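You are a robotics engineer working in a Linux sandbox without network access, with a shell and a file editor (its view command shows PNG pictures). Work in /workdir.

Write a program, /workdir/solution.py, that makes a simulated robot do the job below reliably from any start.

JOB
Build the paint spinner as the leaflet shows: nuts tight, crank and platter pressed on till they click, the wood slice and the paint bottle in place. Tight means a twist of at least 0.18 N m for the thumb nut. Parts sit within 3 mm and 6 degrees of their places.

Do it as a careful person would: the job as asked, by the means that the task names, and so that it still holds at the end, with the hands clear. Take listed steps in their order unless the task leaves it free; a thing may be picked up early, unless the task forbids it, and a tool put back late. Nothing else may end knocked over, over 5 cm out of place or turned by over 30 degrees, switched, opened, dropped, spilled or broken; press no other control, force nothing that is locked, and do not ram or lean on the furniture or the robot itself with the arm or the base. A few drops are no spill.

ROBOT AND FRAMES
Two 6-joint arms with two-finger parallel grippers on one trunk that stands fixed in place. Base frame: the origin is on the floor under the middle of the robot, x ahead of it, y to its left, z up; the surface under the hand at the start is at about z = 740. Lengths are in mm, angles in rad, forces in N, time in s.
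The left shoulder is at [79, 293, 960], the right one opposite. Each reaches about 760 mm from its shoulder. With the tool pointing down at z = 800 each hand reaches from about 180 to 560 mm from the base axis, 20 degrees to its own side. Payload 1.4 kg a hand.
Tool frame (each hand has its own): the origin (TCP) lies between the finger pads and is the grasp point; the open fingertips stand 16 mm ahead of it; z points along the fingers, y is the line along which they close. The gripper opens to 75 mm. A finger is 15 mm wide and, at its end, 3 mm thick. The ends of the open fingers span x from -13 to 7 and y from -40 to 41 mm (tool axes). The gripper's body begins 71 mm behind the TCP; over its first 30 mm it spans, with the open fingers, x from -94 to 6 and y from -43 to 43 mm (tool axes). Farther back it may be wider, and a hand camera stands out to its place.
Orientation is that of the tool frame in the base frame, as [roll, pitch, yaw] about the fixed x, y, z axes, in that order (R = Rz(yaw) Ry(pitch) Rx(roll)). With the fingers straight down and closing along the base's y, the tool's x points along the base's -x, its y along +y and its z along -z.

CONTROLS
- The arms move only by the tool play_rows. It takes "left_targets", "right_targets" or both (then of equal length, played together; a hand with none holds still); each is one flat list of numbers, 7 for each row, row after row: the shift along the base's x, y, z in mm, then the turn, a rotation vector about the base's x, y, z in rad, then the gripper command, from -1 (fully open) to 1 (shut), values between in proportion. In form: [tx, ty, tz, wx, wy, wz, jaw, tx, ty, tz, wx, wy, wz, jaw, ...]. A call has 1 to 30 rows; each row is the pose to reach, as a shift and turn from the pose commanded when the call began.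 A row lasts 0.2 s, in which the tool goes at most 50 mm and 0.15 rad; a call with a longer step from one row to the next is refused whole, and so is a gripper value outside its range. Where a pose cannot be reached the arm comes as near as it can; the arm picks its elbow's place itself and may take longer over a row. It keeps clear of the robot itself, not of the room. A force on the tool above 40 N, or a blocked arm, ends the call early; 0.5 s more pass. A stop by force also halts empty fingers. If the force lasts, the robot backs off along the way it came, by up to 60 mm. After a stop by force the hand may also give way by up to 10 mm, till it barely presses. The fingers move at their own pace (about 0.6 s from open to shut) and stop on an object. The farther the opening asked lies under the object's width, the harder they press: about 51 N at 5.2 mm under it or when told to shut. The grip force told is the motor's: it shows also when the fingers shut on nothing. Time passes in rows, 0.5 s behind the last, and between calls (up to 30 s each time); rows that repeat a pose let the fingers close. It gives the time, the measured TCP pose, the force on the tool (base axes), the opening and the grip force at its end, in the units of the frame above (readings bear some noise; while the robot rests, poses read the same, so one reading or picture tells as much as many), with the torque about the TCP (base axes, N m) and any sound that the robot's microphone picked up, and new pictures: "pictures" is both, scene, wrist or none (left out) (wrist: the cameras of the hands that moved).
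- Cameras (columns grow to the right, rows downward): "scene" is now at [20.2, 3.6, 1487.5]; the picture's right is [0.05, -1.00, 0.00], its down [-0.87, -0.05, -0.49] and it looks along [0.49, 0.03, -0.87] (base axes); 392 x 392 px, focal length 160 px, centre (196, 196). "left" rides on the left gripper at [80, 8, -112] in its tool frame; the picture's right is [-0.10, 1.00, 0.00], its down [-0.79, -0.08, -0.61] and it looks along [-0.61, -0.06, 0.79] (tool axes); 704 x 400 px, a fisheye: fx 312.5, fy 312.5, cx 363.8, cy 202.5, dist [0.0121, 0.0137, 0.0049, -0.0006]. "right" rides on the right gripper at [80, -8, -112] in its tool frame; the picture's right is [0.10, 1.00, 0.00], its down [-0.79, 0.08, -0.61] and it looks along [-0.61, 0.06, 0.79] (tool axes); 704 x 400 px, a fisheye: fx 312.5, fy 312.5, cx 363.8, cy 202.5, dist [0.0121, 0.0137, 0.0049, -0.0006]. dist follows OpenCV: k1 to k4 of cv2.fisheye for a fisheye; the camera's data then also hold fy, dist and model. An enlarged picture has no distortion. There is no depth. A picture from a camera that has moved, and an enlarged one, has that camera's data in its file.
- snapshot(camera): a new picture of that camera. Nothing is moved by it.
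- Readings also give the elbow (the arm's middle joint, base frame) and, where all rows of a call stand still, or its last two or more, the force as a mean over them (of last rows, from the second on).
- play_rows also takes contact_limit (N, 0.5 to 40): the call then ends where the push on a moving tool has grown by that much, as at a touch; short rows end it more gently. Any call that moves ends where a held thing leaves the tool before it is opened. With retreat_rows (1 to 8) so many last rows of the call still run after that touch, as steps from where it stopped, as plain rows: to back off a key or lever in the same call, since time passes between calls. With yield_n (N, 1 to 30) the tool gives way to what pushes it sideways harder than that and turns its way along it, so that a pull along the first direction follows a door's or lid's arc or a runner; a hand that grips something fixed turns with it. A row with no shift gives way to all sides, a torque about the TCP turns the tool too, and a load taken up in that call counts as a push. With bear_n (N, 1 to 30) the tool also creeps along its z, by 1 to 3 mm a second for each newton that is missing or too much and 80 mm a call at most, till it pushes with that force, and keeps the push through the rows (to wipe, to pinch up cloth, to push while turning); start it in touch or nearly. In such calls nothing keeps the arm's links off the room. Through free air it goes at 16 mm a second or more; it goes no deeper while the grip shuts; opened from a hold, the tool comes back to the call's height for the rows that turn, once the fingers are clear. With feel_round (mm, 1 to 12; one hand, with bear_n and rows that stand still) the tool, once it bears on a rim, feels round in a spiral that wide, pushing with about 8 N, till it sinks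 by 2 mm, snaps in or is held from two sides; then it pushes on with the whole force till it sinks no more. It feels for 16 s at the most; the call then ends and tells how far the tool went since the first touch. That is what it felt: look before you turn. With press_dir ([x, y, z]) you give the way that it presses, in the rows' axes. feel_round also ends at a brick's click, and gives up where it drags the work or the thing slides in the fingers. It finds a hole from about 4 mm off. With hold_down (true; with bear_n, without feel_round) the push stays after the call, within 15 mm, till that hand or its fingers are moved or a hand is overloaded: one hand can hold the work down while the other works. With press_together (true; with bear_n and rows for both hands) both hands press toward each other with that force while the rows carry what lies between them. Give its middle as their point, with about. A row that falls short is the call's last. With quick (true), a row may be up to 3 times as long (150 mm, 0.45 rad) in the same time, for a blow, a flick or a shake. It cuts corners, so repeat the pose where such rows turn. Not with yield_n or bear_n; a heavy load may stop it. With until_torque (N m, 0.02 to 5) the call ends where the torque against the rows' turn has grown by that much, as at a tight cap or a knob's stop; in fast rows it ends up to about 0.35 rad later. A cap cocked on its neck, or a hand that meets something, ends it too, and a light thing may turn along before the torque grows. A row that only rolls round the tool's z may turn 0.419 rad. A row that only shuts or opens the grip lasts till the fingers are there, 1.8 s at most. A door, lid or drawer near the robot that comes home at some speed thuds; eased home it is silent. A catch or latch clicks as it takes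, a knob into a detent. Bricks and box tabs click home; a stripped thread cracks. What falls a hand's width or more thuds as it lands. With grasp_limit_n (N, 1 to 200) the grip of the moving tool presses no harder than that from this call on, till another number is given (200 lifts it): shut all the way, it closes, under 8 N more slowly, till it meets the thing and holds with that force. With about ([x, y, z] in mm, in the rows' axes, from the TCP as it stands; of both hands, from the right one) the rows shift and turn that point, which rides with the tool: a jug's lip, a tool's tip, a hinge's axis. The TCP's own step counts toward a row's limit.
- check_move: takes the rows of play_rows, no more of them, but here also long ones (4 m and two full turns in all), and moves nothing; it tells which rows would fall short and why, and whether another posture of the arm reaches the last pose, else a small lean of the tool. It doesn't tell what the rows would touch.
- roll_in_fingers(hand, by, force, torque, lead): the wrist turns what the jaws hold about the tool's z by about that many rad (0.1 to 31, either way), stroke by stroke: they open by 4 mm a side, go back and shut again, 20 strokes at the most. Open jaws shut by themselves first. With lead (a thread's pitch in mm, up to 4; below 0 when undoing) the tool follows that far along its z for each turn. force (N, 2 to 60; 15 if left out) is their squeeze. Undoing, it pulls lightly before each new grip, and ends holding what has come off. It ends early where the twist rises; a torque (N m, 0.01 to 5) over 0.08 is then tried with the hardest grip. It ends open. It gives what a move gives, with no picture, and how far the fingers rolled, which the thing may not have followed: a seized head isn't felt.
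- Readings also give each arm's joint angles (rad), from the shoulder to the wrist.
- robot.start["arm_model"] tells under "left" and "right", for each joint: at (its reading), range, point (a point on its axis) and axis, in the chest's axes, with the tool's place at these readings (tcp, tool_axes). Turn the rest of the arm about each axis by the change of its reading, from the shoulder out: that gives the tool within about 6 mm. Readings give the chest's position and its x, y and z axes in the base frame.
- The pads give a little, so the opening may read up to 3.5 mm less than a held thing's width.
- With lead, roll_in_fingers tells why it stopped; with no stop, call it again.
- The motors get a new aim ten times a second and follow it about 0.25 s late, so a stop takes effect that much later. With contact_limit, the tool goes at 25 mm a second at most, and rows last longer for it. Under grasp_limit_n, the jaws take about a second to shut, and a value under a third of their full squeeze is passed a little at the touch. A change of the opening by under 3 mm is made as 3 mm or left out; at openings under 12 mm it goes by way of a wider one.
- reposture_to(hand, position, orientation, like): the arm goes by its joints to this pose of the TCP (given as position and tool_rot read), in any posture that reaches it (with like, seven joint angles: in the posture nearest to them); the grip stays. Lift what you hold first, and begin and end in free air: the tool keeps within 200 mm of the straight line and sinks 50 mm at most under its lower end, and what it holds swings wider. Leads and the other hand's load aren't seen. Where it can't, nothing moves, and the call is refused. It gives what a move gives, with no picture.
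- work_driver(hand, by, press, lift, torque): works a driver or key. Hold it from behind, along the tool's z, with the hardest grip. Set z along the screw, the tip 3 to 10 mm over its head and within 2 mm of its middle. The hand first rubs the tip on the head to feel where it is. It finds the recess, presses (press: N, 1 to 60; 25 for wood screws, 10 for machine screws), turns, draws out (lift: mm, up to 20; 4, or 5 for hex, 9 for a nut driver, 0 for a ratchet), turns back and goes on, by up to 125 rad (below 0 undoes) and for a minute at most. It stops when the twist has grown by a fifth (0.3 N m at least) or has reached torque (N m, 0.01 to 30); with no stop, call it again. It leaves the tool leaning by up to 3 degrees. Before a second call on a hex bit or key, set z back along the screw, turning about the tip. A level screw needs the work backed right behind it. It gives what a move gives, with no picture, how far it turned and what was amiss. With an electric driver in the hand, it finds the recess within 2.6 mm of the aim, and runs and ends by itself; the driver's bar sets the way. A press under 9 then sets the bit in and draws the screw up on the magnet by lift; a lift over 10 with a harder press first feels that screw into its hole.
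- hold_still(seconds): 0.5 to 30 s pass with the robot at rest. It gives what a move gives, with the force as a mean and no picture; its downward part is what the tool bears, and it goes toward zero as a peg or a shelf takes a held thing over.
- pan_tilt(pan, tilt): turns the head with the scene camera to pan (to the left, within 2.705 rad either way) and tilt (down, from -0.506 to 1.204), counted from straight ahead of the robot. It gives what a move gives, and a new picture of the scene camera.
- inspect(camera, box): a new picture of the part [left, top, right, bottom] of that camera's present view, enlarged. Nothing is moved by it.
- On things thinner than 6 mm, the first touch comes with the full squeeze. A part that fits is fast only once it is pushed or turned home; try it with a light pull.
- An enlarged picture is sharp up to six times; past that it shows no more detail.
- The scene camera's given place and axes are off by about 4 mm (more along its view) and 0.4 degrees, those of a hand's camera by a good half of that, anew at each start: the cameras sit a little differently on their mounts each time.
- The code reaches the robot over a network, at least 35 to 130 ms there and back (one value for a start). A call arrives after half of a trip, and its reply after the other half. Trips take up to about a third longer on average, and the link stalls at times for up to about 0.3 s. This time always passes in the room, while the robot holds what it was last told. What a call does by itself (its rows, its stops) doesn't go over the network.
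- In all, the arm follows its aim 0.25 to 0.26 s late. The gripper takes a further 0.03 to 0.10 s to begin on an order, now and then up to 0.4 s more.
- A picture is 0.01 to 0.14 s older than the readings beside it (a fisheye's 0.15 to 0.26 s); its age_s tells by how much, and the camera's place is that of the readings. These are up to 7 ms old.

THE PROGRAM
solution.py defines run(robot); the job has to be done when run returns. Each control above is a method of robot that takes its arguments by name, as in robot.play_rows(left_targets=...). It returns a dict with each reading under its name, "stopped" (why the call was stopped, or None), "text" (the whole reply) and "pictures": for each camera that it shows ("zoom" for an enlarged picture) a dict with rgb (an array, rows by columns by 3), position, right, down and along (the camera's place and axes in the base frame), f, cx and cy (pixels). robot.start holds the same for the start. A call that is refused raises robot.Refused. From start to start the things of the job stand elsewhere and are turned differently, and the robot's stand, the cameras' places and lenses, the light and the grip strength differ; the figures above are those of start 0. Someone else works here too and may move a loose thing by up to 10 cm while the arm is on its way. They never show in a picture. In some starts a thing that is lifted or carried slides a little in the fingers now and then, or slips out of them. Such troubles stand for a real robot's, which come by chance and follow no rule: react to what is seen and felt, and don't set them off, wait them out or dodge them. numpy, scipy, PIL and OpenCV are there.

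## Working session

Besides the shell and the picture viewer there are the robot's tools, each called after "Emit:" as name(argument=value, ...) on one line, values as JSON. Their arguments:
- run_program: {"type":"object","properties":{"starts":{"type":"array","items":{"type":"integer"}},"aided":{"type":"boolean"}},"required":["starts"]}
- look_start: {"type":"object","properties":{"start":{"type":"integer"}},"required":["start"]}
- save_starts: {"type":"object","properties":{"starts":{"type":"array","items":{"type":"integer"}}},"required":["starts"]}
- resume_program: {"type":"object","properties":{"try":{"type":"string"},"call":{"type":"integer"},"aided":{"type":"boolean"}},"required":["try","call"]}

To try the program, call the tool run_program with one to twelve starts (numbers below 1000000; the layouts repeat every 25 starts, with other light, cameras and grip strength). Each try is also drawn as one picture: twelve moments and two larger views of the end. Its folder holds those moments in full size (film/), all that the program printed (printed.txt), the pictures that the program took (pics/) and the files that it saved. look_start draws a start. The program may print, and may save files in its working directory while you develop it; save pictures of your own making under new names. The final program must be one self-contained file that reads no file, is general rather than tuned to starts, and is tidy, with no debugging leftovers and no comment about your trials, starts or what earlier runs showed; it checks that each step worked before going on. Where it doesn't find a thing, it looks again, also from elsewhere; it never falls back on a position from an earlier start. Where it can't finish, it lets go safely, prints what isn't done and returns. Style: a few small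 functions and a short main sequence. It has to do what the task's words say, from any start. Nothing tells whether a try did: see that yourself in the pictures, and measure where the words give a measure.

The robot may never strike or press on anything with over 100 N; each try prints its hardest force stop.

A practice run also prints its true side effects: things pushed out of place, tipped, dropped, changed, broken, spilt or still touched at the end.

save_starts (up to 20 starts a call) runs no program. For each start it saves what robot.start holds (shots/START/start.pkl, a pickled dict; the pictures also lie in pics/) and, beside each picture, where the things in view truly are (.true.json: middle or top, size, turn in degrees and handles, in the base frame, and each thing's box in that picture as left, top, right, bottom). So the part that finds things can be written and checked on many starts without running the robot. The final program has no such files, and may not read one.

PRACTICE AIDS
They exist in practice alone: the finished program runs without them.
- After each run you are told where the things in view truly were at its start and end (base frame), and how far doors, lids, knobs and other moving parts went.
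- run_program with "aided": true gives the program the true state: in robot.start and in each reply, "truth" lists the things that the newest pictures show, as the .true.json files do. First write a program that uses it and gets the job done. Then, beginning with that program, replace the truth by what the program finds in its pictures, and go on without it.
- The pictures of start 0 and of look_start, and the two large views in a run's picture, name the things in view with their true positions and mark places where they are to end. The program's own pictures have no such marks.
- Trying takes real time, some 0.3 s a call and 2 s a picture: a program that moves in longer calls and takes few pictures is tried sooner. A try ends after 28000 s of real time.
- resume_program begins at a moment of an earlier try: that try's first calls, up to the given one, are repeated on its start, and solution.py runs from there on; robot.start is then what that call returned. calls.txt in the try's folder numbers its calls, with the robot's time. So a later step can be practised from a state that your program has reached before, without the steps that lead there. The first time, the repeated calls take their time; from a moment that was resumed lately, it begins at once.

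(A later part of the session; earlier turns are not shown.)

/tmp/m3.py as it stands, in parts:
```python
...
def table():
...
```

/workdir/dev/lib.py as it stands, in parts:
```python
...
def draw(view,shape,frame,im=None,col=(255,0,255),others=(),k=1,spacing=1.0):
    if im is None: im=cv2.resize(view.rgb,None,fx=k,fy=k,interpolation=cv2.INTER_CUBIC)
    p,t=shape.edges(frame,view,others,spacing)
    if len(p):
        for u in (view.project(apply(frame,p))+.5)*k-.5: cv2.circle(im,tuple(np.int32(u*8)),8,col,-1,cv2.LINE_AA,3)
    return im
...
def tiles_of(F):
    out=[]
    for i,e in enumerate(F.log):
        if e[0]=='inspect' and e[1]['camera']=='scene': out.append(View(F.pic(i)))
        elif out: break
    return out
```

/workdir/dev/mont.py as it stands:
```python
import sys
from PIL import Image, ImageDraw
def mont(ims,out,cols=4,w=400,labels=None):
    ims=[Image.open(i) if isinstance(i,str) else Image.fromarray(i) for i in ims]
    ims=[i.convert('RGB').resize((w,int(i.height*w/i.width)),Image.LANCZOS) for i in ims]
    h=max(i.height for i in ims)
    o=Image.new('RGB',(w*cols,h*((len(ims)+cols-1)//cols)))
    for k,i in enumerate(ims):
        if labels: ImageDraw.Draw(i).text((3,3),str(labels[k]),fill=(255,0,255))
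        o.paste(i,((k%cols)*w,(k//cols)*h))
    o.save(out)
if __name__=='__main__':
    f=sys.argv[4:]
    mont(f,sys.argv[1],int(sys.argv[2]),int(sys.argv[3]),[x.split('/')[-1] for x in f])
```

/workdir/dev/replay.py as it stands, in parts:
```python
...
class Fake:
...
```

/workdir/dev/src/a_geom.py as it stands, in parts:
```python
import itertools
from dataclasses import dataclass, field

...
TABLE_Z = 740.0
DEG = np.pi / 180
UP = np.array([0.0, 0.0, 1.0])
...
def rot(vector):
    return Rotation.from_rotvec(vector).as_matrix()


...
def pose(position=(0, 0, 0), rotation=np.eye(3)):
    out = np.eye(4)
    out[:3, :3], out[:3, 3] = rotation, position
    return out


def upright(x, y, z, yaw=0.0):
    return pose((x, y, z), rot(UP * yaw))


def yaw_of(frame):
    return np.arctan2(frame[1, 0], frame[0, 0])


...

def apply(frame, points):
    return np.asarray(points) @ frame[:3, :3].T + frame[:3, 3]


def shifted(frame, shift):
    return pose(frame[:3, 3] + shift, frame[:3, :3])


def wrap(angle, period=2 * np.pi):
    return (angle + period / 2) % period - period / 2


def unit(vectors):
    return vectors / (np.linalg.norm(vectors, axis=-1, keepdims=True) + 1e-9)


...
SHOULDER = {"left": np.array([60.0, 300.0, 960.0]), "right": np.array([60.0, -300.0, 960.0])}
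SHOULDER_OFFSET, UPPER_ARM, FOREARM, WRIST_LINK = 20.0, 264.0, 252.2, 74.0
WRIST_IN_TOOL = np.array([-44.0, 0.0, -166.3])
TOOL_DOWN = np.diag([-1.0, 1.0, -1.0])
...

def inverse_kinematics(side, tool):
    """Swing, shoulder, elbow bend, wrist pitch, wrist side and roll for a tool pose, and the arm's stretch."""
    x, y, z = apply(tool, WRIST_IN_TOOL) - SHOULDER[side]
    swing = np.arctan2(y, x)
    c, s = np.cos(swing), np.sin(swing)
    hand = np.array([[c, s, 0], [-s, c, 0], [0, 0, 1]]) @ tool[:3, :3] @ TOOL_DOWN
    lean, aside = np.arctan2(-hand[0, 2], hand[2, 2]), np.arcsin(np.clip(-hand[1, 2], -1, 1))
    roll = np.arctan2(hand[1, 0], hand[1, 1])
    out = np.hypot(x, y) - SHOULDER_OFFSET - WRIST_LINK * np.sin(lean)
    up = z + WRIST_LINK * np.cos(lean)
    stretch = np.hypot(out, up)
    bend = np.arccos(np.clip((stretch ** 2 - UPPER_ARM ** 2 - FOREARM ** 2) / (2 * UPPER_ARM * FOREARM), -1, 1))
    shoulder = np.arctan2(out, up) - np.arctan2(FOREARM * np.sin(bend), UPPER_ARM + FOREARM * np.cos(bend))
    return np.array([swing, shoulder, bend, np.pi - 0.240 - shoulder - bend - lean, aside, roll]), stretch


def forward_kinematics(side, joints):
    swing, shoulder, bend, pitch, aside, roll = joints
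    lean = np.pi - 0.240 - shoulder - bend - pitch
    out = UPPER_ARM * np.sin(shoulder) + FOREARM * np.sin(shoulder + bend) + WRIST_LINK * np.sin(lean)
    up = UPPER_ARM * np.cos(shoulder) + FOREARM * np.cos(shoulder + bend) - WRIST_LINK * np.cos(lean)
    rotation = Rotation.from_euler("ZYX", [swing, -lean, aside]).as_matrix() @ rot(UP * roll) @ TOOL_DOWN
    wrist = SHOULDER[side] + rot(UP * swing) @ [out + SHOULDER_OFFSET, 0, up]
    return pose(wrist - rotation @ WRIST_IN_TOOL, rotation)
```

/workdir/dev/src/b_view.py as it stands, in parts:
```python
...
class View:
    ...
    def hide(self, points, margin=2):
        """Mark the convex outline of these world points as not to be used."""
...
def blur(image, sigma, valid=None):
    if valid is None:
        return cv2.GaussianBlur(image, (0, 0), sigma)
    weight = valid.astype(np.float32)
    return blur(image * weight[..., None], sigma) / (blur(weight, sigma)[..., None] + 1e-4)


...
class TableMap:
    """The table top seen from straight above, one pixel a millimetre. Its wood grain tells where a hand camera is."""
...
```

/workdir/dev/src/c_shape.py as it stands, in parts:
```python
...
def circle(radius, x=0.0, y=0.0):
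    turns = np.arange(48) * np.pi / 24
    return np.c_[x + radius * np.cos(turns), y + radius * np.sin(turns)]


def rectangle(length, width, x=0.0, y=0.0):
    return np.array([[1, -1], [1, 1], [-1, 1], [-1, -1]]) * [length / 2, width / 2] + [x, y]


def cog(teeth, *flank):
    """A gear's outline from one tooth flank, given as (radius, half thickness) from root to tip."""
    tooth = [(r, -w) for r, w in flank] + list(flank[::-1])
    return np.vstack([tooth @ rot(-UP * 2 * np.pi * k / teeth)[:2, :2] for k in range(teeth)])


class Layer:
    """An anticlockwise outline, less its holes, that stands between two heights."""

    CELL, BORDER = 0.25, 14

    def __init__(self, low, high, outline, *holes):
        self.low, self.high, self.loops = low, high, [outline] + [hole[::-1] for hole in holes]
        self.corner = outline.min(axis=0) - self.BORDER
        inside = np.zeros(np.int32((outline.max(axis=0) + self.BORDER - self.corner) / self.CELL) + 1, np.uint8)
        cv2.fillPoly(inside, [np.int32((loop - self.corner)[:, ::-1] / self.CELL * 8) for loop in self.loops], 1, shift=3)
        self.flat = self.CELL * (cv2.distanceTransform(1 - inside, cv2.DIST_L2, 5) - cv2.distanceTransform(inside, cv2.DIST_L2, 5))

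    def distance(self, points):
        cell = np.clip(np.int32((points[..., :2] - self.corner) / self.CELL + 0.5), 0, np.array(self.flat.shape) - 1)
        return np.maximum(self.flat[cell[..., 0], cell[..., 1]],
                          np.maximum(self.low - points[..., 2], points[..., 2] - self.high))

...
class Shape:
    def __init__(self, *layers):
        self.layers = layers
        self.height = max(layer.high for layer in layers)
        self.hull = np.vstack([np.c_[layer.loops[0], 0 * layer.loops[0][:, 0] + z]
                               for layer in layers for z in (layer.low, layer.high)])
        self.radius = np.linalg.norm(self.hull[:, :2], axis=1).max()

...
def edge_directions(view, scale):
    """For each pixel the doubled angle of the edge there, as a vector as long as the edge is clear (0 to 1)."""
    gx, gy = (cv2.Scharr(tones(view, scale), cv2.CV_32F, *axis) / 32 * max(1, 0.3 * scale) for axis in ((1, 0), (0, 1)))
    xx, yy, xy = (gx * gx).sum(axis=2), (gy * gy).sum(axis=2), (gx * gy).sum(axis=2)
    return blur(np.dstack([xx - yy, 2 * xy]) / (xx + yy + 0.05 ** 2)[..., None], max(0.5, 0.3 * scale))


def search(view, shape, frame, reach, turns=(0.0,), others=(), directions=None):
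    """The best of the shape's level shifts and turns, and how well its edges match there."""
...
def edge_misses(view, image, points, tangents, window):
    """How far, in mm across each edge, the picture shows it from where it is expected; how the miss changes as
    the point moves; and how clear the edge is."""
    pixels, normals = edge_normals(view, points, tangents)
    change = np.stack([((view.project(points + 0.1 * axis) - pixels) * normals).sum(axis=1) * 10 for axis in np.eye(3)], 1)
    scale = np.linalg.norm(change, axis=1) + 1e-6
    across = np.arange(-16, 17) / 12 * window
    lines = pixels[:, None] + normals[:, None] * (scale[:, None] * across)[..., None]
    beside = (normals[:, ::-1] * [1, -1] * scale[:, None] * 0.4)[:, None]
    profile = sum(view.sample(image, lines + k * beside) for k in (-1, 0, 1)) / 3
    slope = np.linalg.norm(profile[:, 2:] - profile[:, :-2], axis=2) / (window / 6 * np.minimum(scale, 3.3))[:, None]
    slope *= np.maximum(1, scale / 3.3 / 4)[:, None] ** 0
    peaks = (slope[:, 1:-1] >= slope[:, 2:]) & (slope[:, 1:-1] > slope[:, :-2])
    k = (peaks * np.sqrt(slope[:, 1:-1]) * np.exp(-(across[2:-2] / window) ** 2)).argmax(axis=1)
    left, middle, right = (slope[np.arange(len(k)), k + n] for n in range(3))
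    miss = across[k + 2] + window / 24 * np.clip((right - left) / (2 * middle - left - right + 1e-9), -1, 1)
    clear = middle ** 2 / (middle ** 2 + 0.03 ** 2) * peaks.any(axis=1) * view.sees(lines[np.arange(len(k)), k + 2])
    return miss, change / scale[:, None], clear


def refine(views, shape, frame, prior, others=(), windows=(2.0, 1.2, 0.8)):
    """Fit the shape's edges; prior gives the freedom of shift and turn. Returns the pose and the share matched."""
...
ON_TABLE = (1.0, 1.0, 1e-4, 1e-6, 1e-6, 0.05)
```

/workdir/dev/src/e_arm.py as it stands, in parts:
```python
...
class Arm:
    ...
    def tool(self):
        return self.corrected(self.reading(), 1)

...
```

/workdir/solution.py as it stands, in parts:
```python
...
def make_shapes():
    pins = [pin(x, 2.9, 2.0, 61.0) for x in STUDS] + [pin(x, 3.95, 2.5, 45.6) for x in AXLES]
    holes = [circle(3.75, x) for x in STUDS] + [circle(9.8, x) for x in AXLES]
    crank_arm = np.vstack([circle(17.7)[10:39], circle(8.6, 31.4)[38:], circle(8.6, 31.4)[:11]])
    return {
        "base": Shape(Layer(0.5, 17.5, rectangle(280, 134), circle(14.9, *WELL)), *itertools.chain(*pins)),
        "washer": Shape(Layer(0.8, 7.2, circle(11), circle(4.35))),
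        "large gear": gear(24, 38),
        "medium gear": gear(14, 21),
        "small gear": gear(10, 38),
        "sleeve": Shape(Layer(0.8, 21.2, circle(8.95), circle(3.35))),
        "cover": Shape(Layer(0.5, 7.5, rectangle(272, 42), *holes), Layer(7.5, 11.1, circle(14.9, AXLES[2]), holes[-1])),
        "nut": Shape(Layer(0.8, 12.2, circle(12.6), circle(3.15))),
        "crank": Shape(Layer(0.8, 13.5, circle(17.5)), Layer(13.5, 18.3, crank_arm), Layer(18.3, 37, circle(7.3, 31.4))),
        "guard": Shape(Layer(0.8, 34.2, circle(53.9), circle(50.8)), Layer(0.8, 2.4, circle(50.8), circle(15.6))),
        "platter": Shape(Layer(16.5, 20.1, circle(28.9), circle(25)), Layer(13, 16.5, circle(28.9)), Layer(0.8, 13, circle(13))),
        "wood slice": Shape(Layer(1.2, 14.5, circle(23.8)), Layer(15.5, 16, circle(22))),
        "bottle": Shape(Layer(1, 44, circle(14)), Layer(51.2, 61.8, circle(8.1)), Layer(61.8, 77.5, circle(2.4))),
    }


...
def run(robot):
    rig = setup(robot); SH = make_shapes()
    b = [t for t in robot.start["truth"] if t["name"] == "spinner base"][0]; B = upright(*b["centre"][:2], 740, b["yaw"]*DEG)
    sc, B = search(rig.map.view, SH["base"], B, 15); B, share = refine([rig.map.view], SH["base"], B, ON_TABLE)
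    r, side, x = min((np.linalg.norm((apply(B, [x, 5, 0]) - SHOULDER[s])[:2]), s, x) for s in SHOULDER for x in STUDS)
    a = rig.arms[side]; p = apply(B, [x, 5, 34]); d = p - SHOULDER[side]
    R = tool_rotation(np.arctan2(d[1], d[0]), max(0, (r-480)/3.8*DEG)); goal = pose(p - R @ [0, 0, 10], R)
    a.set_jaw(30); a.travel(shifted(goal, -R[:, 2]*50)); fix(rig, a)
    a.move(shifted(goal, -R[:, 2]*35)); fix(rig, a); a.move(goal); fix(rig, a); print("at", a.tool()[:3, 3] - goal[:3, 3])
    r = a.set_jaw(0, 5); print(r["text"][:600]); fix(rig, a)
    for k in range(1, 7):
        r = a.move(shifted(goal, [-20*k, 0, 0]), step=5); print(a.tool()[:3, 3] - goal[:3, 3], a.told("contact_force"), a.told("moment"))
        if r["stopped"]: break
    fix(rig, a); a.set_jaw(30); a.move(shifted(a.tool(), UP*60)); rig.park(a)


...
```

View /tmp/o.png

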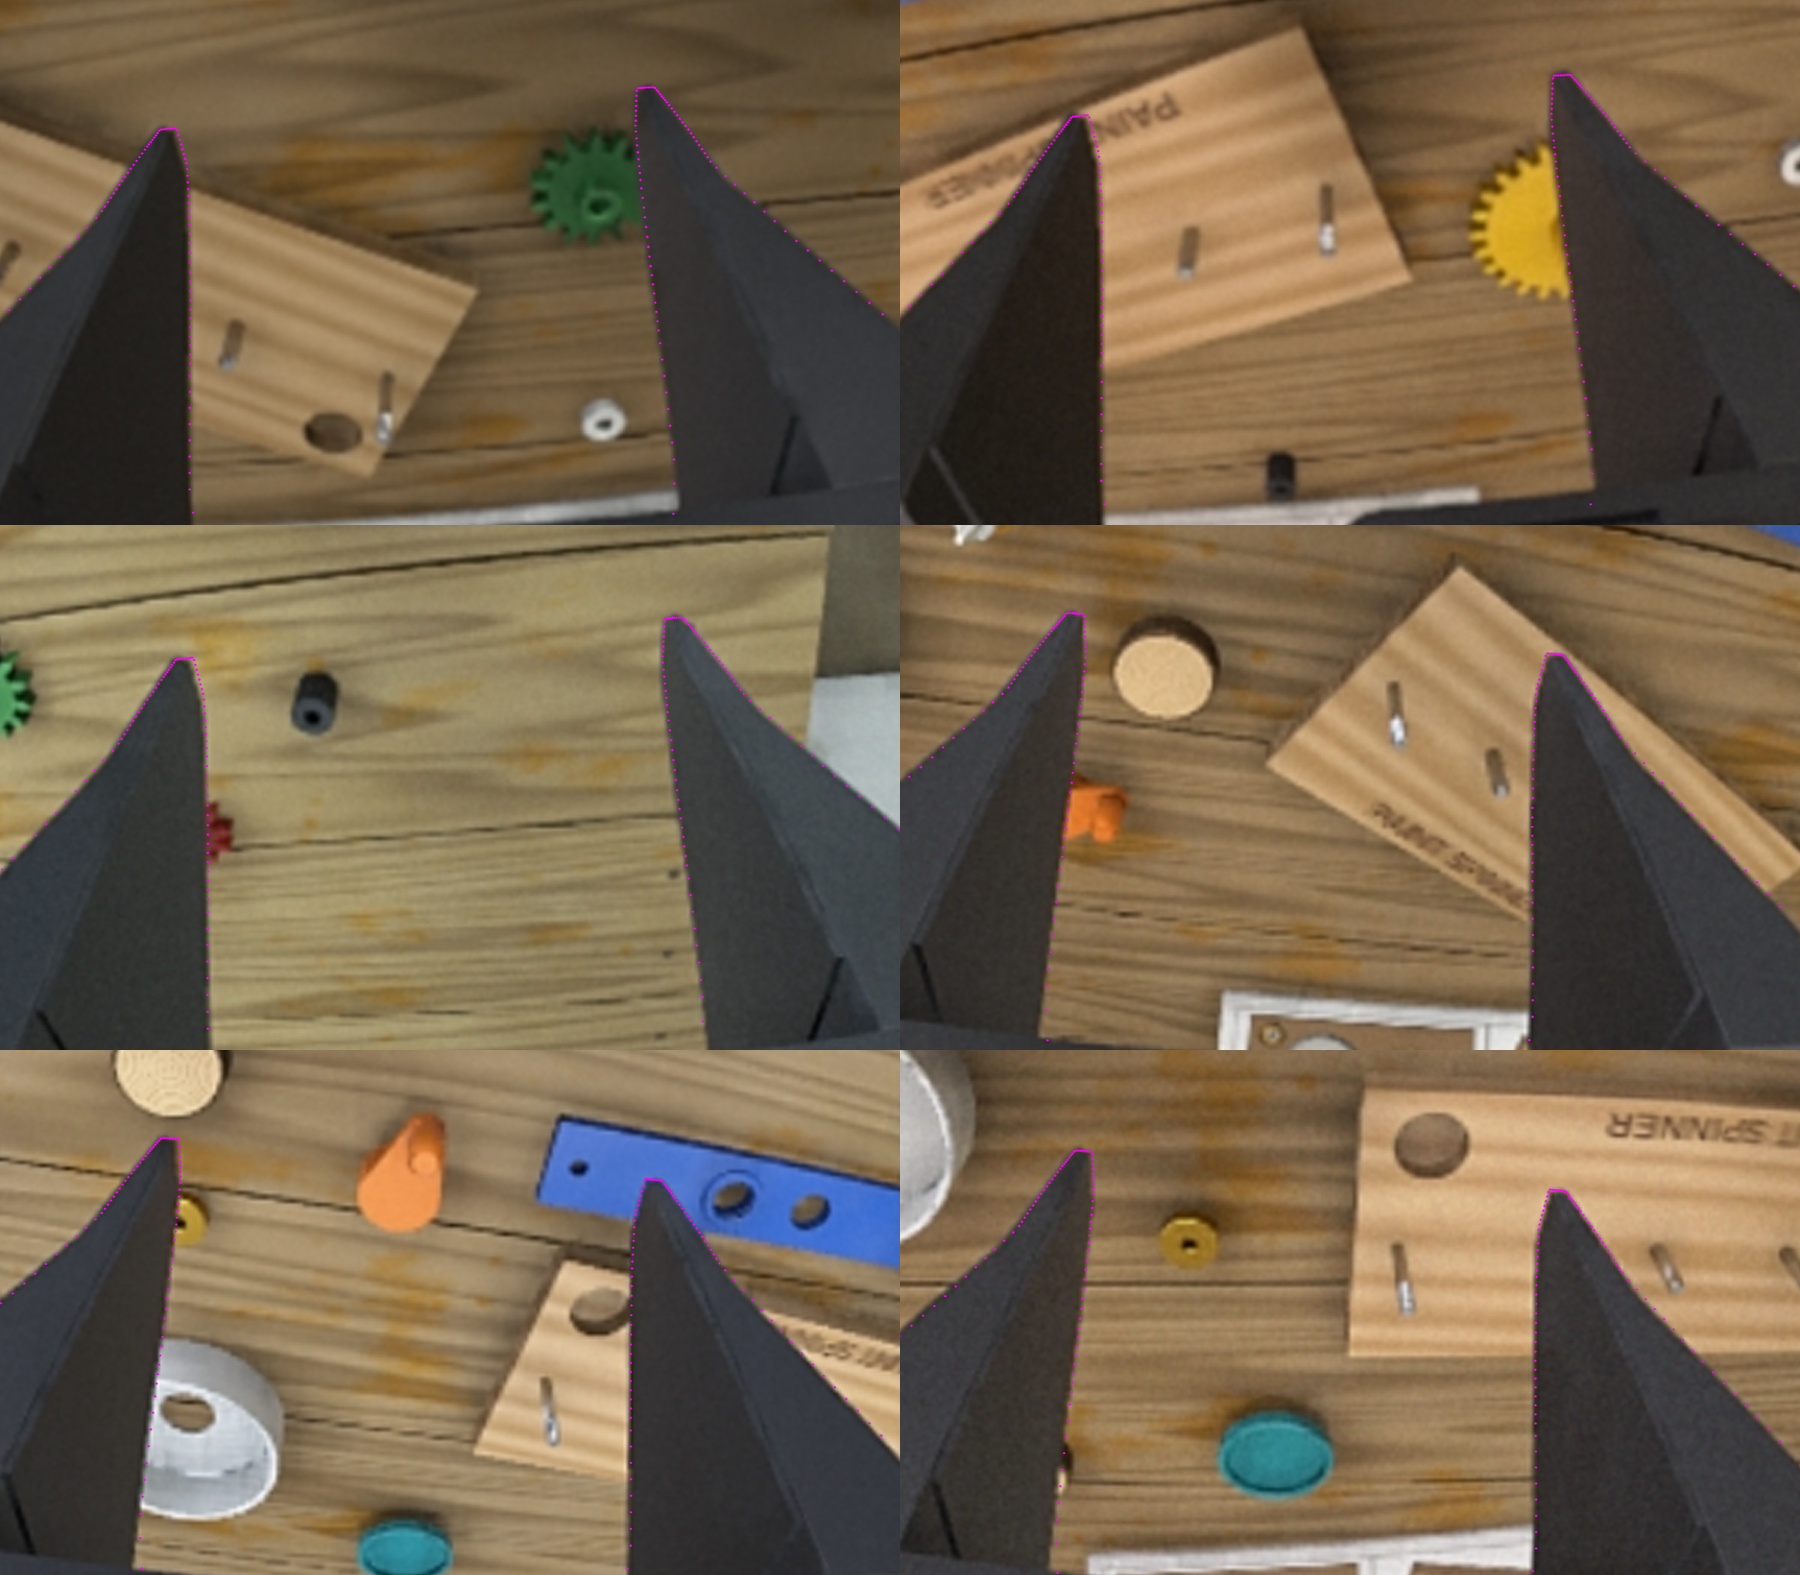

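```bash
cd /workdir; python -c "
exec(open('dev/lib.py').read())
st=pickle.load(open('shots/0/start.pkl','rb'))
m=st['arm_model']['left']; print(m if not isinstance(m,dict) else {k:v for k,v in m.items()})
for s in range(25):
    st=pickle.load(open(f'shots/{s}/start.pkl','rb')); o=[]
    for side in SHOULDER:
        T=pose(st[side+'_position'],Rotation.from_euler('xyz',st[side+'_tool_rot']).as_matrix()); o+= [T[:3,3].round(),inverse_kinematics(side,T)[0][[0,5]]]
    if s in(1,2,3,5,14,23): print(s,*o)
F=Fake('runs/009_start3'); print([e[2]['text'] for e in F.log if e[0]=='play_rows'][8][-700:]); print(F.log[-1][2].keys())
"
```

```text
{'at': [0.34156, 0.32132, 0.0, 1.52071, 1.28753, 1.55928, 0.34296], 'range': [[-2.58309, 3.01942], [-1.53589, 2.05949], [0.0, 0.0], [0.03491, 3.05433], [-1.53589, 1.53589], [0.03491, 3.10669], [-2.05949, 2.05949]], 'point': [[60.0, 300.0, -40.9], [78.8, 293.3, 0.0], [78.8, 293.3, 0.0], [157.4, 265.3, 250.5], [394.9, 180.9, 242.6], [433.0, 167.4, 169.1], [396.1, 180.1, 133.3]], 'axis': [[0.0, 0.0, -1.0], [0.335, 0.9422, 0.0], [0.0, 0.0, 0.0], [0.335, 0.9422, 0.0], [0.335, 0.9422, 0.0], [0.9421, -0.335, 0.012], [-0.0074, 0.0149, 0.9999]], 'slides': [False, False, False, False, False, False, False], 'tcp': [353.0, 178.1, 2.0], 'tool_axes': [[-1.0, -0.0013, -0.0074], [-0.0012, 0.9999, -0.0149], [0.0074, -0.0149, -0.9999]]}
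1 [291. 421. 959.] [ 0.41 -0.4 ] [ 339. -201.  961.] [ 0.29 -0.29]
2 [318. 236. 981.] [-0.21  0.21] [ 293. -416.  996.] [-0.39  0.38]
3 [267. 459. 960.] [ 0.56 -0.56] [ 260. -469.  985.] [-0.6  0.6]
5 [347. 182. 962.] [-0.34  0.34] [268. -43. 962.] [ 0.79 -0.79]
14 [327. 280. 961.] [-0.06  0.06] [266. -59. 962.] [ 0.77 -0.76]
23 [ 290.  351. 1000.] [ 0.18 -0.18] [271.  31. 963.] [ 0.91 -0.91]
ft_contact_force: [0.1, -1.0, -0.8]
left_moment: [0.01, 0.03, 0.01]
left_width: 75.1
left_gripper_force: 0.1
left_joint angles: [-1.051, 0.258, 0.0, 1.449, 1.431, 1.576, -0.159]
left_elbow: [103.0, 376.0, 1215.1]
right_position: [586.8, -135.0, 797.2]
right_tool_rot: [3.086, 0.598, -2.932]
right_contact_force: [4.0, 0.2, -0.9]
right_moment: [0.11, -0.07, -0.01]
right_width: 5.1
right_gripper_force: 54.2
right_joint angles: [0.295, 0.883, 0.0, 1.367, 0.29, 1.562, 0.07]
right_elbow: [274.0, -235.0, 1127.1]
right joints allow a turn about the tool's z of: [1.92, -2.094]
chest position: [0.0, 0.0, 959.9]
chest axes: [[1.0, 0.0, 0.0], [0.0, 1.0, 0.0], [0.0, 0.0, 1.0]]
head pan, tilt: [0.0, 1.002]
dict_keys(['stopped', 'text', 'time_s', 'left_position', 'left_tool_rot', 'left_contact_force', 'left_mean force', 'left_moment', 'left_width', 'left_gripper_force', 'left_joint angles', 'left_elbow', 'right_position', 'right_tool_rot', 'right_contact_force', 'right_mean force', 'right_moment', 'right_width', 'right_gripper_force', 'right_joint angles', 'right_elbow', "right joints allow a turn about the tool's z of", 'chest position', 'chest axes', 'head pan, tilt', 'truth', 'pictures'])
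```

```bash
cd /workdir; python - <<'E'
s=open('dev/src/a_geom.py').read()
a=s.index('def inverse_kinematics'); b=s.index('def forward_kinematics')
s=s[:a]+'''def inverse_kinematics(side, tool):
    """Swing, shoulder, elbow bend, wrist pitch, wrist side and roll for tool poses, and the arm's stretch."""
    x, y, z = (tool[..., :3, :3] @ WRIST_IN_TOOL + tool[..., :3, 3] - SHOULDER[side]).T
    swing = np.arctan2(y, x)
    hand = rot(-np.multiply.outer(swing, UP)) @ tool[..., :3, :3] @ TOOL_DOWN
    lean, aside = np.arctan2(-hand[..., 0, 2], hand[..., 2, 2]), np.arcsin(np.clip(-hand[..., 1, 2], -1, 1))
    roll = np.arctan2(hand[..., 1, 0], hand[..., 1, 1])
    out = np.hypot(x, y) - SHOULDER_OFFSET - WRIST_LINK * np.sin(lean)
    up = z + WRIST_LINK * np.cos(lean)
    stretch = np.hypot(out, up)
    bend = np.arccos(np.clip((stretch ** 2 - UPPER_ARM ** 2 - FOREARM ** 2) / (2 * UPPER_ARM * FOREARM), -1, 1))
    shoulder = np.arctan2(out, up) - np.arctan2(FOREARM * np.sin(bend), UPPER_ARM + FOREARM * np.cos(bend))
    return np.array([swing, shoulder, bend, np.pi - 0.240 - shoulder - bend - lean, aside, roll]), stretch


'''+s[b:]
s=s.replace('''def apply(frame, points):
    return np.asarray(points) @ frame[:3, :3].T + frame[:3, 3]''','''def apply(frame, points):
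    return np.asarray(points) @ frame[:3, :3].T + frame[:3, 3]


def apart(a, b):
    """Level distance between two poses."""
    return np.linalg.norm(a[:2, 3] - b[:2, 3])


def lean_of(frame):
    return np.arccos(np.clip(frame[2, 2], -1, 1))''')
open('dev/src/a_geom.py','w').write(s)
s=open('dev/src/c_shape.py').read()
s=s.replace("    slope *= np.maximum(1, scale / 3.3 / 4)[:, None] ** 0\n","")
s=s.replace('''    def distance(self, points):
        cell =''','''    def moved(self, frame):
        loops = [loop @ frame[:2, :2].T + frame[:2, 3] for loop in self.loops]
        return Layer(self.low + frame[2, 3], self.high + frame[2, 3], loops[0], *(hole[::-1] for hole in loops[1:]))

    def distance(self, points):
        cell =''')
s=s.replace('''        self.corner = outline.min(axis=0) - self.BORDER
''','''        self.hull = np.vstack([np.c_[outline, 0 * outline[:, 0] + z] for z in (low, high)])
        self.corner = outline.min(axis=0) - self.BORDER
''').replace('''        self.hull = np.vstack([np.c_[layer.loops[0], 0 * layer.loops[0][:, 0] + z]
                               for layer in layers for z in (layer.low, layer.high)])
''','''        self.hull = np.vstack([layer.hull for layer in layers])
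''').replace("CELL, BORDER = 0.25, 14","CELL, BORDER = 0.25, 20")
open('dev/src/c_shape.py','w').write(s)
E
cat > dev/src/d_parts.py <<'E'


# ---------------------------------------------------------------- the kit (outlines stop short of the bevels)

BOARD_TOP, ROW_Y, WELL = 18.0, 5.0, (112.0, -43.0)
STUDS, AXLES = (-122.0, 122.0), (-60.2, 6.4, 48.5)
ROUND = 0


@dataclass(eq=False)
class Kind:
    name: str
    count: int
    tint: tuple              # logarithm of its colour over that of the table's wood
    symmetry: int            # how often it looks the same in a full turn
    width: float             # between the fingers
    tip_height: float        # of the fingertips over its underside
    shape: Shape
    grip_at: tuple = (0.0, 0.0)
    grip_turns: tuple = (0.0,)

    def alike(self, frame):
        """The poses that put such a thing in the same place."""
        count = self.symmetry or 24
        return [frame @ upright(0, 0, 0, 2 * np.pi * k / count) for k in range(count)]


@dataclass(eq=False)
class Thing:
    kind: Kind
    frame: np.ndarray
    shape: Shape


def gear(teeth, height):
    pitch = 1.75 * teeth
    flank = (pitch - 4.5, 2.3), (pitch - 0.4, 2.4), (pitch + 2.85, 0.7)
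    return Shape(Layer(0.4, 9.6, cog(teeth, *flank)), Layer(9.6, height - 0.8, circle(8.9), circle(4.25)))


def base_shape():
    layers = [Layer(0.5, 17.5, rectangle(280, 134), circle(14.9, *WELL))]
    for places, radius, tip, height in (STUDS, 2.9, 2.0, 61.0), (AXLES, 3.95, 2.5, 45.6):
        for x in places:
            layers += [Layer(BOARD_TOP, height - 2.7, circle(radius, x, ROW_Y)),
                       Layer(height - 0.2, height, circle(tip, x, ROW_Y))]
    return Shape(*layers)


def cover_shape():
    holes = [circle(3.75, x) for x in STUDS] + [circle(9.8, x) for x in AXLES]
    return Shape(Layer(0.5, 7.5, rectangle(272, 42), *holes), Layer(7.5, 11.1, circle(14.9, AXLES[2]), holes[-1]))


def crank_shape():
    arm = np.vstack([circle(17.7)[10:39], circle(8.6, 31.4)[38:], circle(8.6, 31.4)[:11]])
    return Shape(Layer(13.5, 18.3, arm), Layer(0.8, 13.5, circle(17.5)), Layer(18.3, 37, circle(7.3, 31.4)))


def ring(low, high, *radii):
    return Layer(low, high, *map(circle, radii))


BASE = Kind("base", 1, (0.27, 0.27, 0.3), 1, 8, 22, base_shape(), (AXLES[1], ROW_Y), tuple(np.arange(24) * 15 * DEG))
COVER = Kind("cover", 1, (-0.56, -0.07, 0.72), 1, 42, 1.5, cover_shape(), (0, 0), (0, np.pi))
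GUARD = Kind("splash guard", 1, (0.11, 0.29, 0.58), ROUND, 3, 22,
             Shape(ring(0.8, 34.2, 53.9, 50.8), ring(0.8, 2.4, 50.8, 15.6)), (0, 52.4), (0, np.pi))
LARGE_GEAR = Kind("large gear", 1, (0.31, 0.29, -0.7), 24, 18, 15, gear(24, 38))
PLATTER = Kind("platter", 1, (-0.86, 0.13, 0.5), ROUND, 58, 10,
               Shape(ring(16.5, 20.1, 28.9, 25), ring(13, 16.5, 28.9), ring(0.8, 13, 13)))
MEDIUM_GEAR = Kind("medium gear", 1, (-0.72, 0, -0.18), 14, 18, 11.5, gear(14, 21))
SLICE = Kind("wood slice", 1, (0.41, 0.44, 0.48), ROUND, 48, 7, Shape(ring(15.5, 16, 22), ring(1.2, 14.5, 23.8)))
SMALL_GEAR = Kind("small gear", 1, (-0.17, -1.0, -0.88), 10, 18, 15, gear(10, 38))
CRANK = Kind("crank", 1, (0.44, 0.11, -0.18), 1, 35, 4, crank_shape(), (0, 0), (0, np.pi))
BOTTLE = Kind("paint bottle", 1, (0.19, 0.07, -1.35), ROUND, 28, 30,
              Shape(ring(1, 44, 14), ring(51.2, 61.8, 8.1), ring(61.8, 77.5, 2.4)))
NUT = Kind("thumb nut", 2, (0.1, 0.05, -0.55), ROUND, 25, 2.5, Shape(ring(0.8, 12.2, 12.6, 3.15)))
WASHER = Kind("washer", 3, (0.32, 0.5, 0.8), ROUND, 22, 1.5, Shape(ring(0.8, 7.2, 11, 4.35)))
SLEEVE = Kind("sleeve", 2, (-1.2, -1.05, -0.73), ROUND, 18, 4, Shape(ring(0.8, 21.2, 8.95, 3.35)))
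KINDS = BASE, COVER, GUARD, LARGE_GEAR, PLATTER, MEDIUM_GEAR, SLICE, SMALL_GEAR, CRANK, BOTTLE, NUT, WASHER, SLEEVE


# ---------------------------------------------------------------- the hand (tool frame)

# Cross-sections of a finger: z, x on the camera's side, x on the far side, thickness.
FINGER = np.array([[16, 5.6, -1.9, 2.9], [10, 6, -8.9, 3.7], [0, 7, -17.2, 4.7], [-10, 8, -23.9, 5.4],
                   [-28, 9, -34.8, 10.8], [-45, 10, -75.8, 17.1], [-60, 12, -94, 23]])


def box_points(*spans, step=np.inf):
    return np.array(list(itertools.product(*(np.linspace(a, b, 2 + int(abs(b - a) // step)) for a, b in spans))))


def finger_sections(width, sign):
    return np.array([box_points((near, far), (sign * width / 2, sign * (width / 2 + thick)), (z, z))[::2]
                     for z, near, far, thick in FINGER])


def hand_points(width):
    """Points all over the fingers, the gripper's body and its camera."""
    points = [box_points((-94, 12), (-55, 55), (-60, -100), step=15), box_points((68, 94), (-22, 22), (-98, -126), step=11)]
    for z in np.r_[16:-12:-3, -15:-60:-6]:
        near, far, thick = (np.interp(-z, -FINGER[:, 0], column) for column in FINGER.T[1:])
        side = box_points((near, far - 3), (width / 2, width / 2 + thick), (z, z), step=7)[::2]
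        points += [side, side * [1, -1, 1]]
    return np.vstack(points)


class FingerOutline:
    """The edges of the fingers that stand out in the hand's own picture."""

    def __init__(self, width):
        corners = [finger_sections(width, sign)[:-1] for sign in (1, -1)]
        lines = [np.vstack([c[::-1, 2], c[:1, 0], c[:, 1]]) for c in corners]
        ends = np.vstack([np.stack([line[:-1], line[1:]], axis=1) for line in lines])
        self.points = np.linspace(ends[:, 0], ends[:, 1], 17)[1::2].reshape(-1, 3)
        self.tangents = np.tile(unit(ends[:, 1] - ends[:, 0]), (8, 1))

    def edges(self, *_):
        return self.points, self.tangents
E
cat > dev/src/f_survey.py <<'E'


# ---------------------------------------------------------------- finding the parts on the table

def colour_gap(logs):
    """Brightness and two colour differences, weighted by how steady each is."""
    return np.stack([logs[..., 1] / 1.5, logs[..., 0] - logs[..., 1], logs[..., 1] - logs[..., 2]], axis=-1)


def disc(radius):
    return cv2.getStructuringElement(cv2.MORPH_ELLIPSE, (2 * radius + 1,) * 2)


class Survey:
    """What one map of the table shows."""

    COARSE = 3

    def __init__(self, table):
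        self.table, self.directions = table, edge_directions(table.view, 1.0)
        self.logs = np.log(blur(table.rgb, 0.8) + 10)
        self.wood = np.median(self.logs[300:600, 400:1100], axis=(0, 1)) + 0 * self.logs
        for _ in range(2):
            small = blur(self.logs[::8, ::8].copy(), 10, self.wooden()[::8, ::8])
            self.wood = cv2.resize(small, self.logs.shape[1::-1])
        self.top = self.table_top()
        self.unclaimed = self.top.copy()

    def wooden(self):
        light, red, yellow = np.moveaxis(colour_gap(self.logs - self.wood), -1, 0)
        return (light > -0.27) & (light < 0.2) & (np.abs(red) < 0.15) & (yellow > -0.1) & (yellow < 0.6) & self.table.seen

    def table_top(self):
        wood = cv2.morphologyEx(self.wooden().astype(np.uint8), cv2.MORPH_CLOSE, disc(4))
        _, labels, stats, _ = cv2.connectedComponentsWithStats(cv2.morphologyEx(wood, cv2.MORPH_OPEN, disc(12)))
        wood = labels == 1 + stats[1:, cv2.CC_STAT_AREA].argmax()
        rows, columns = (np.flatnonzero(count > 0.4 * count.max()) for count in (wood.sum(axis=1), wood.sum(axis=0)))
        top = np.zeros_like(wood)
        top[rows[0]:, columns[0]:columns[-1]] = True
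        return top & self.table.seen

    def likeness(self, tint):
        expected = np.minimum(self.wood + tint, np.log(255))
        gap = (colour_gap(self.logs - expected) ** 2).sum(axis=2)
        return np.exp(-gap / (0.05 ** 2 + 0.2 * (colour_gap(np.array(tint)) ** 2).sum())).astype(np.float32)

    def candidates(self, kind, count):
        """Poses at which the map has a patch of the kind's colour and size."""
        layer, step = kind.shape.layers[0], self.COARSE
        like = cv2.blur(self.likeness(kind.tint) * self.unclaimed, (step, step))[::step, ::step]
        half = int(kind.shape.radius / step) + 4
        turns = np.arange(0, 2 * np.pi, 5 * DEG) if kind.symmetry == 1 else [0.0]
        scores = []
        for turn in turns:
            inside = np.zeros((2 * half + 1,) * 2, np.float32)
            outline = (layer.loops[0] @ rot(-UP * turn)[:2, :2])[:, ::-1] / step + half
            cv2.fillPoly(inside, [np.int32(outline * 8)], 1, shift=3)
            around = cv2.dilate(inside, disc(3)) - inside
            scores.append(cv2.filter2D(like, -1, inside / inside.sum() - 0.7 * around / around.sum()))
        best, which = np.max(scores, axis=0), np.argmax(scores, axis=0)
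        for _ in range(count):
            row, column = np.unravel_index(best.argmax(), best.shape)
            if best[row, column] > 0.08:
                ray = self.table.grid[row * step, column * step] - self.table.eye
                x, y, _ = self.table.eye + ray * (1 + 0.7 * layer.high / ray[2])
                yield upright(x, y, TABLE_Z, turns[which[row, column]]), best[row, column]
            cv2.circle(best, (int(column), int(row)), half - 2, 0, -1)

    def find(self, kind, count, shape):
        """Up to count things of a kind, the clearest first."""
        if kind.symmetry == 1:
            turns = [flip + turn for flip in (0, np.pi) for turn in np.arange(-4, 5) * 2.5 / shape.radius]
        else:
            turns = turns_of(kind)
        found = []
        for frame, colour in self.candidates(kind, count + 3):
            score, frame = search(self.table.view, shape, frame, 9, turns, directions=self.directions)
            frame, share = refine([self.table.view], shape, frame, ON_TABLE)
            if min(score, share) > 0.35:
                found.append((score + share + 0.5 * colour, frame))
        things = []
        for _, frame in sorted(found, key=lambda entry: -entry[0]):
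            if len(things) < count and all(apart(frame, thing.frame) > shape.radius for thing in things):
                things.append(Thing(kind, frame, shape))
                self.unclaimed &= ~self.covered_by(things[-1], 2)
        return things

    def covered_by(self, thing, margin):
        view = copy.copy(self.table.view)
        view.free = np.ones_like(view.free)
        for layer in thing.shape.layers:
            view.hide(apply(thing.frame, layer.hull), margin)
        return view.free == 0

    def leaflet(self):
        """The leaflet at the back of the table as a wall, or None if it stands beyond the map."""
        paper = (self.likeness(GUARD.tint) > 0.4) & self.unclaimed & (cv2.erode(self.top.astype(np.uint8), disc(15)) > 0)
        paper = cv2.morphologyEx(paper.astype(np.uint8), cv2.MORPH_CLOSE, disc(5))
        count, labels, stats, _ = cv2.connectedComponentsWithStats(cv2.morphologyEx(paper, cv2.MORPH_OPEN, disc(2)))
        wide = [k for k in range(1, count) if stats[k, cv2.CC_STAT_WIDTH] > 140]
        if not wide:
            return None
        points = np.argwhere(np.isin(labels, wide)) + self.table.ORIGIN
        outline = cv2.convexHull(np.int32(np.vstack([points, points + (60, 0)])))[:, 0].astype(float)
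        middle = outline.mean(axis=0)
        return Thing(None, upright(*middle, TABLE_Z), Shape(Layer(0, 300, outline - middle)))


def turns_of(kind):
    """Turns to try for a thing whose yaw matters only through its teeth."""
    return np.arange(6) / 6 * 2 * np.pi / kind.symmetry if kind.symmetry > 1 else [0.0]
E
sed -i 's/^import itertools$/import copy\nimport itertools/; s/from dataclasses import dataclass, field/from dataclasses import dataclass/' dev/src/a_geom.py
cat > dev/t_survey.py <<'E'
exec(open('dev/lib.py').read())
NAMES={'spinner base':'base','thick washer':'washer','spacer sleeve':'sleeve','gear cover':'cover','bare wood slice':'wood slice','paint dropper bottle':'paint bottle'}
ims=[]
for r in sys.argv[1:]:
    F=Fake(r); t0=time.time(); M=TableMap(tiles_of(F)); S=Survey(M); T=[]
    for k in KINDS: T+=S.find(k,k.count,k.shape)
    L=S.leaflet(); print(r,len(T),round(time.time()-t0,1),L and L.frame[:2,3])
    im=np.clip(M.rgb*(0.5+.5*S.top[...,None]),0,255).astype(np.uint8)
    for t in T+[L]*(L is not None): draw(M.view,t.shape,t.frame,im,spacing=4)
    for t in F.start.get('truth',[]):
        n=NAMES.get(t['name'],t['name']); c=[x for x in T if x.kind.name==n]
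        d=min([np.linalg.norm(apply(x.frame,[11*(n=='crank'),0,0])[:2]-t['centre'][:2]) for x in c],default=99)
        dy=wrap(yaw_of(c[0].frame)-t['yaw']*DEG)/DEG if c and c[0].kind.symmetry==1 else 0
        if d>14 or abs(dy)>3: print('  BAD',n,d,dy)
    ims.append(im[::-1,::-1])
mont(ims,'/tmp/o.png',2,950)
E
python dev/t_survey.py runs/008_start4 runs/009_start3 runs/009_start16
```

```text
runs/008_start4 14 17.8 [777.9 -74.2]
  BAD washer 99 0
  BAD washer 99 0
  BAD washer 99 0
runs/009_start3 17 16.3 [ 793.69 -148.  ]
runs/009_start16 17 17.7 None
```

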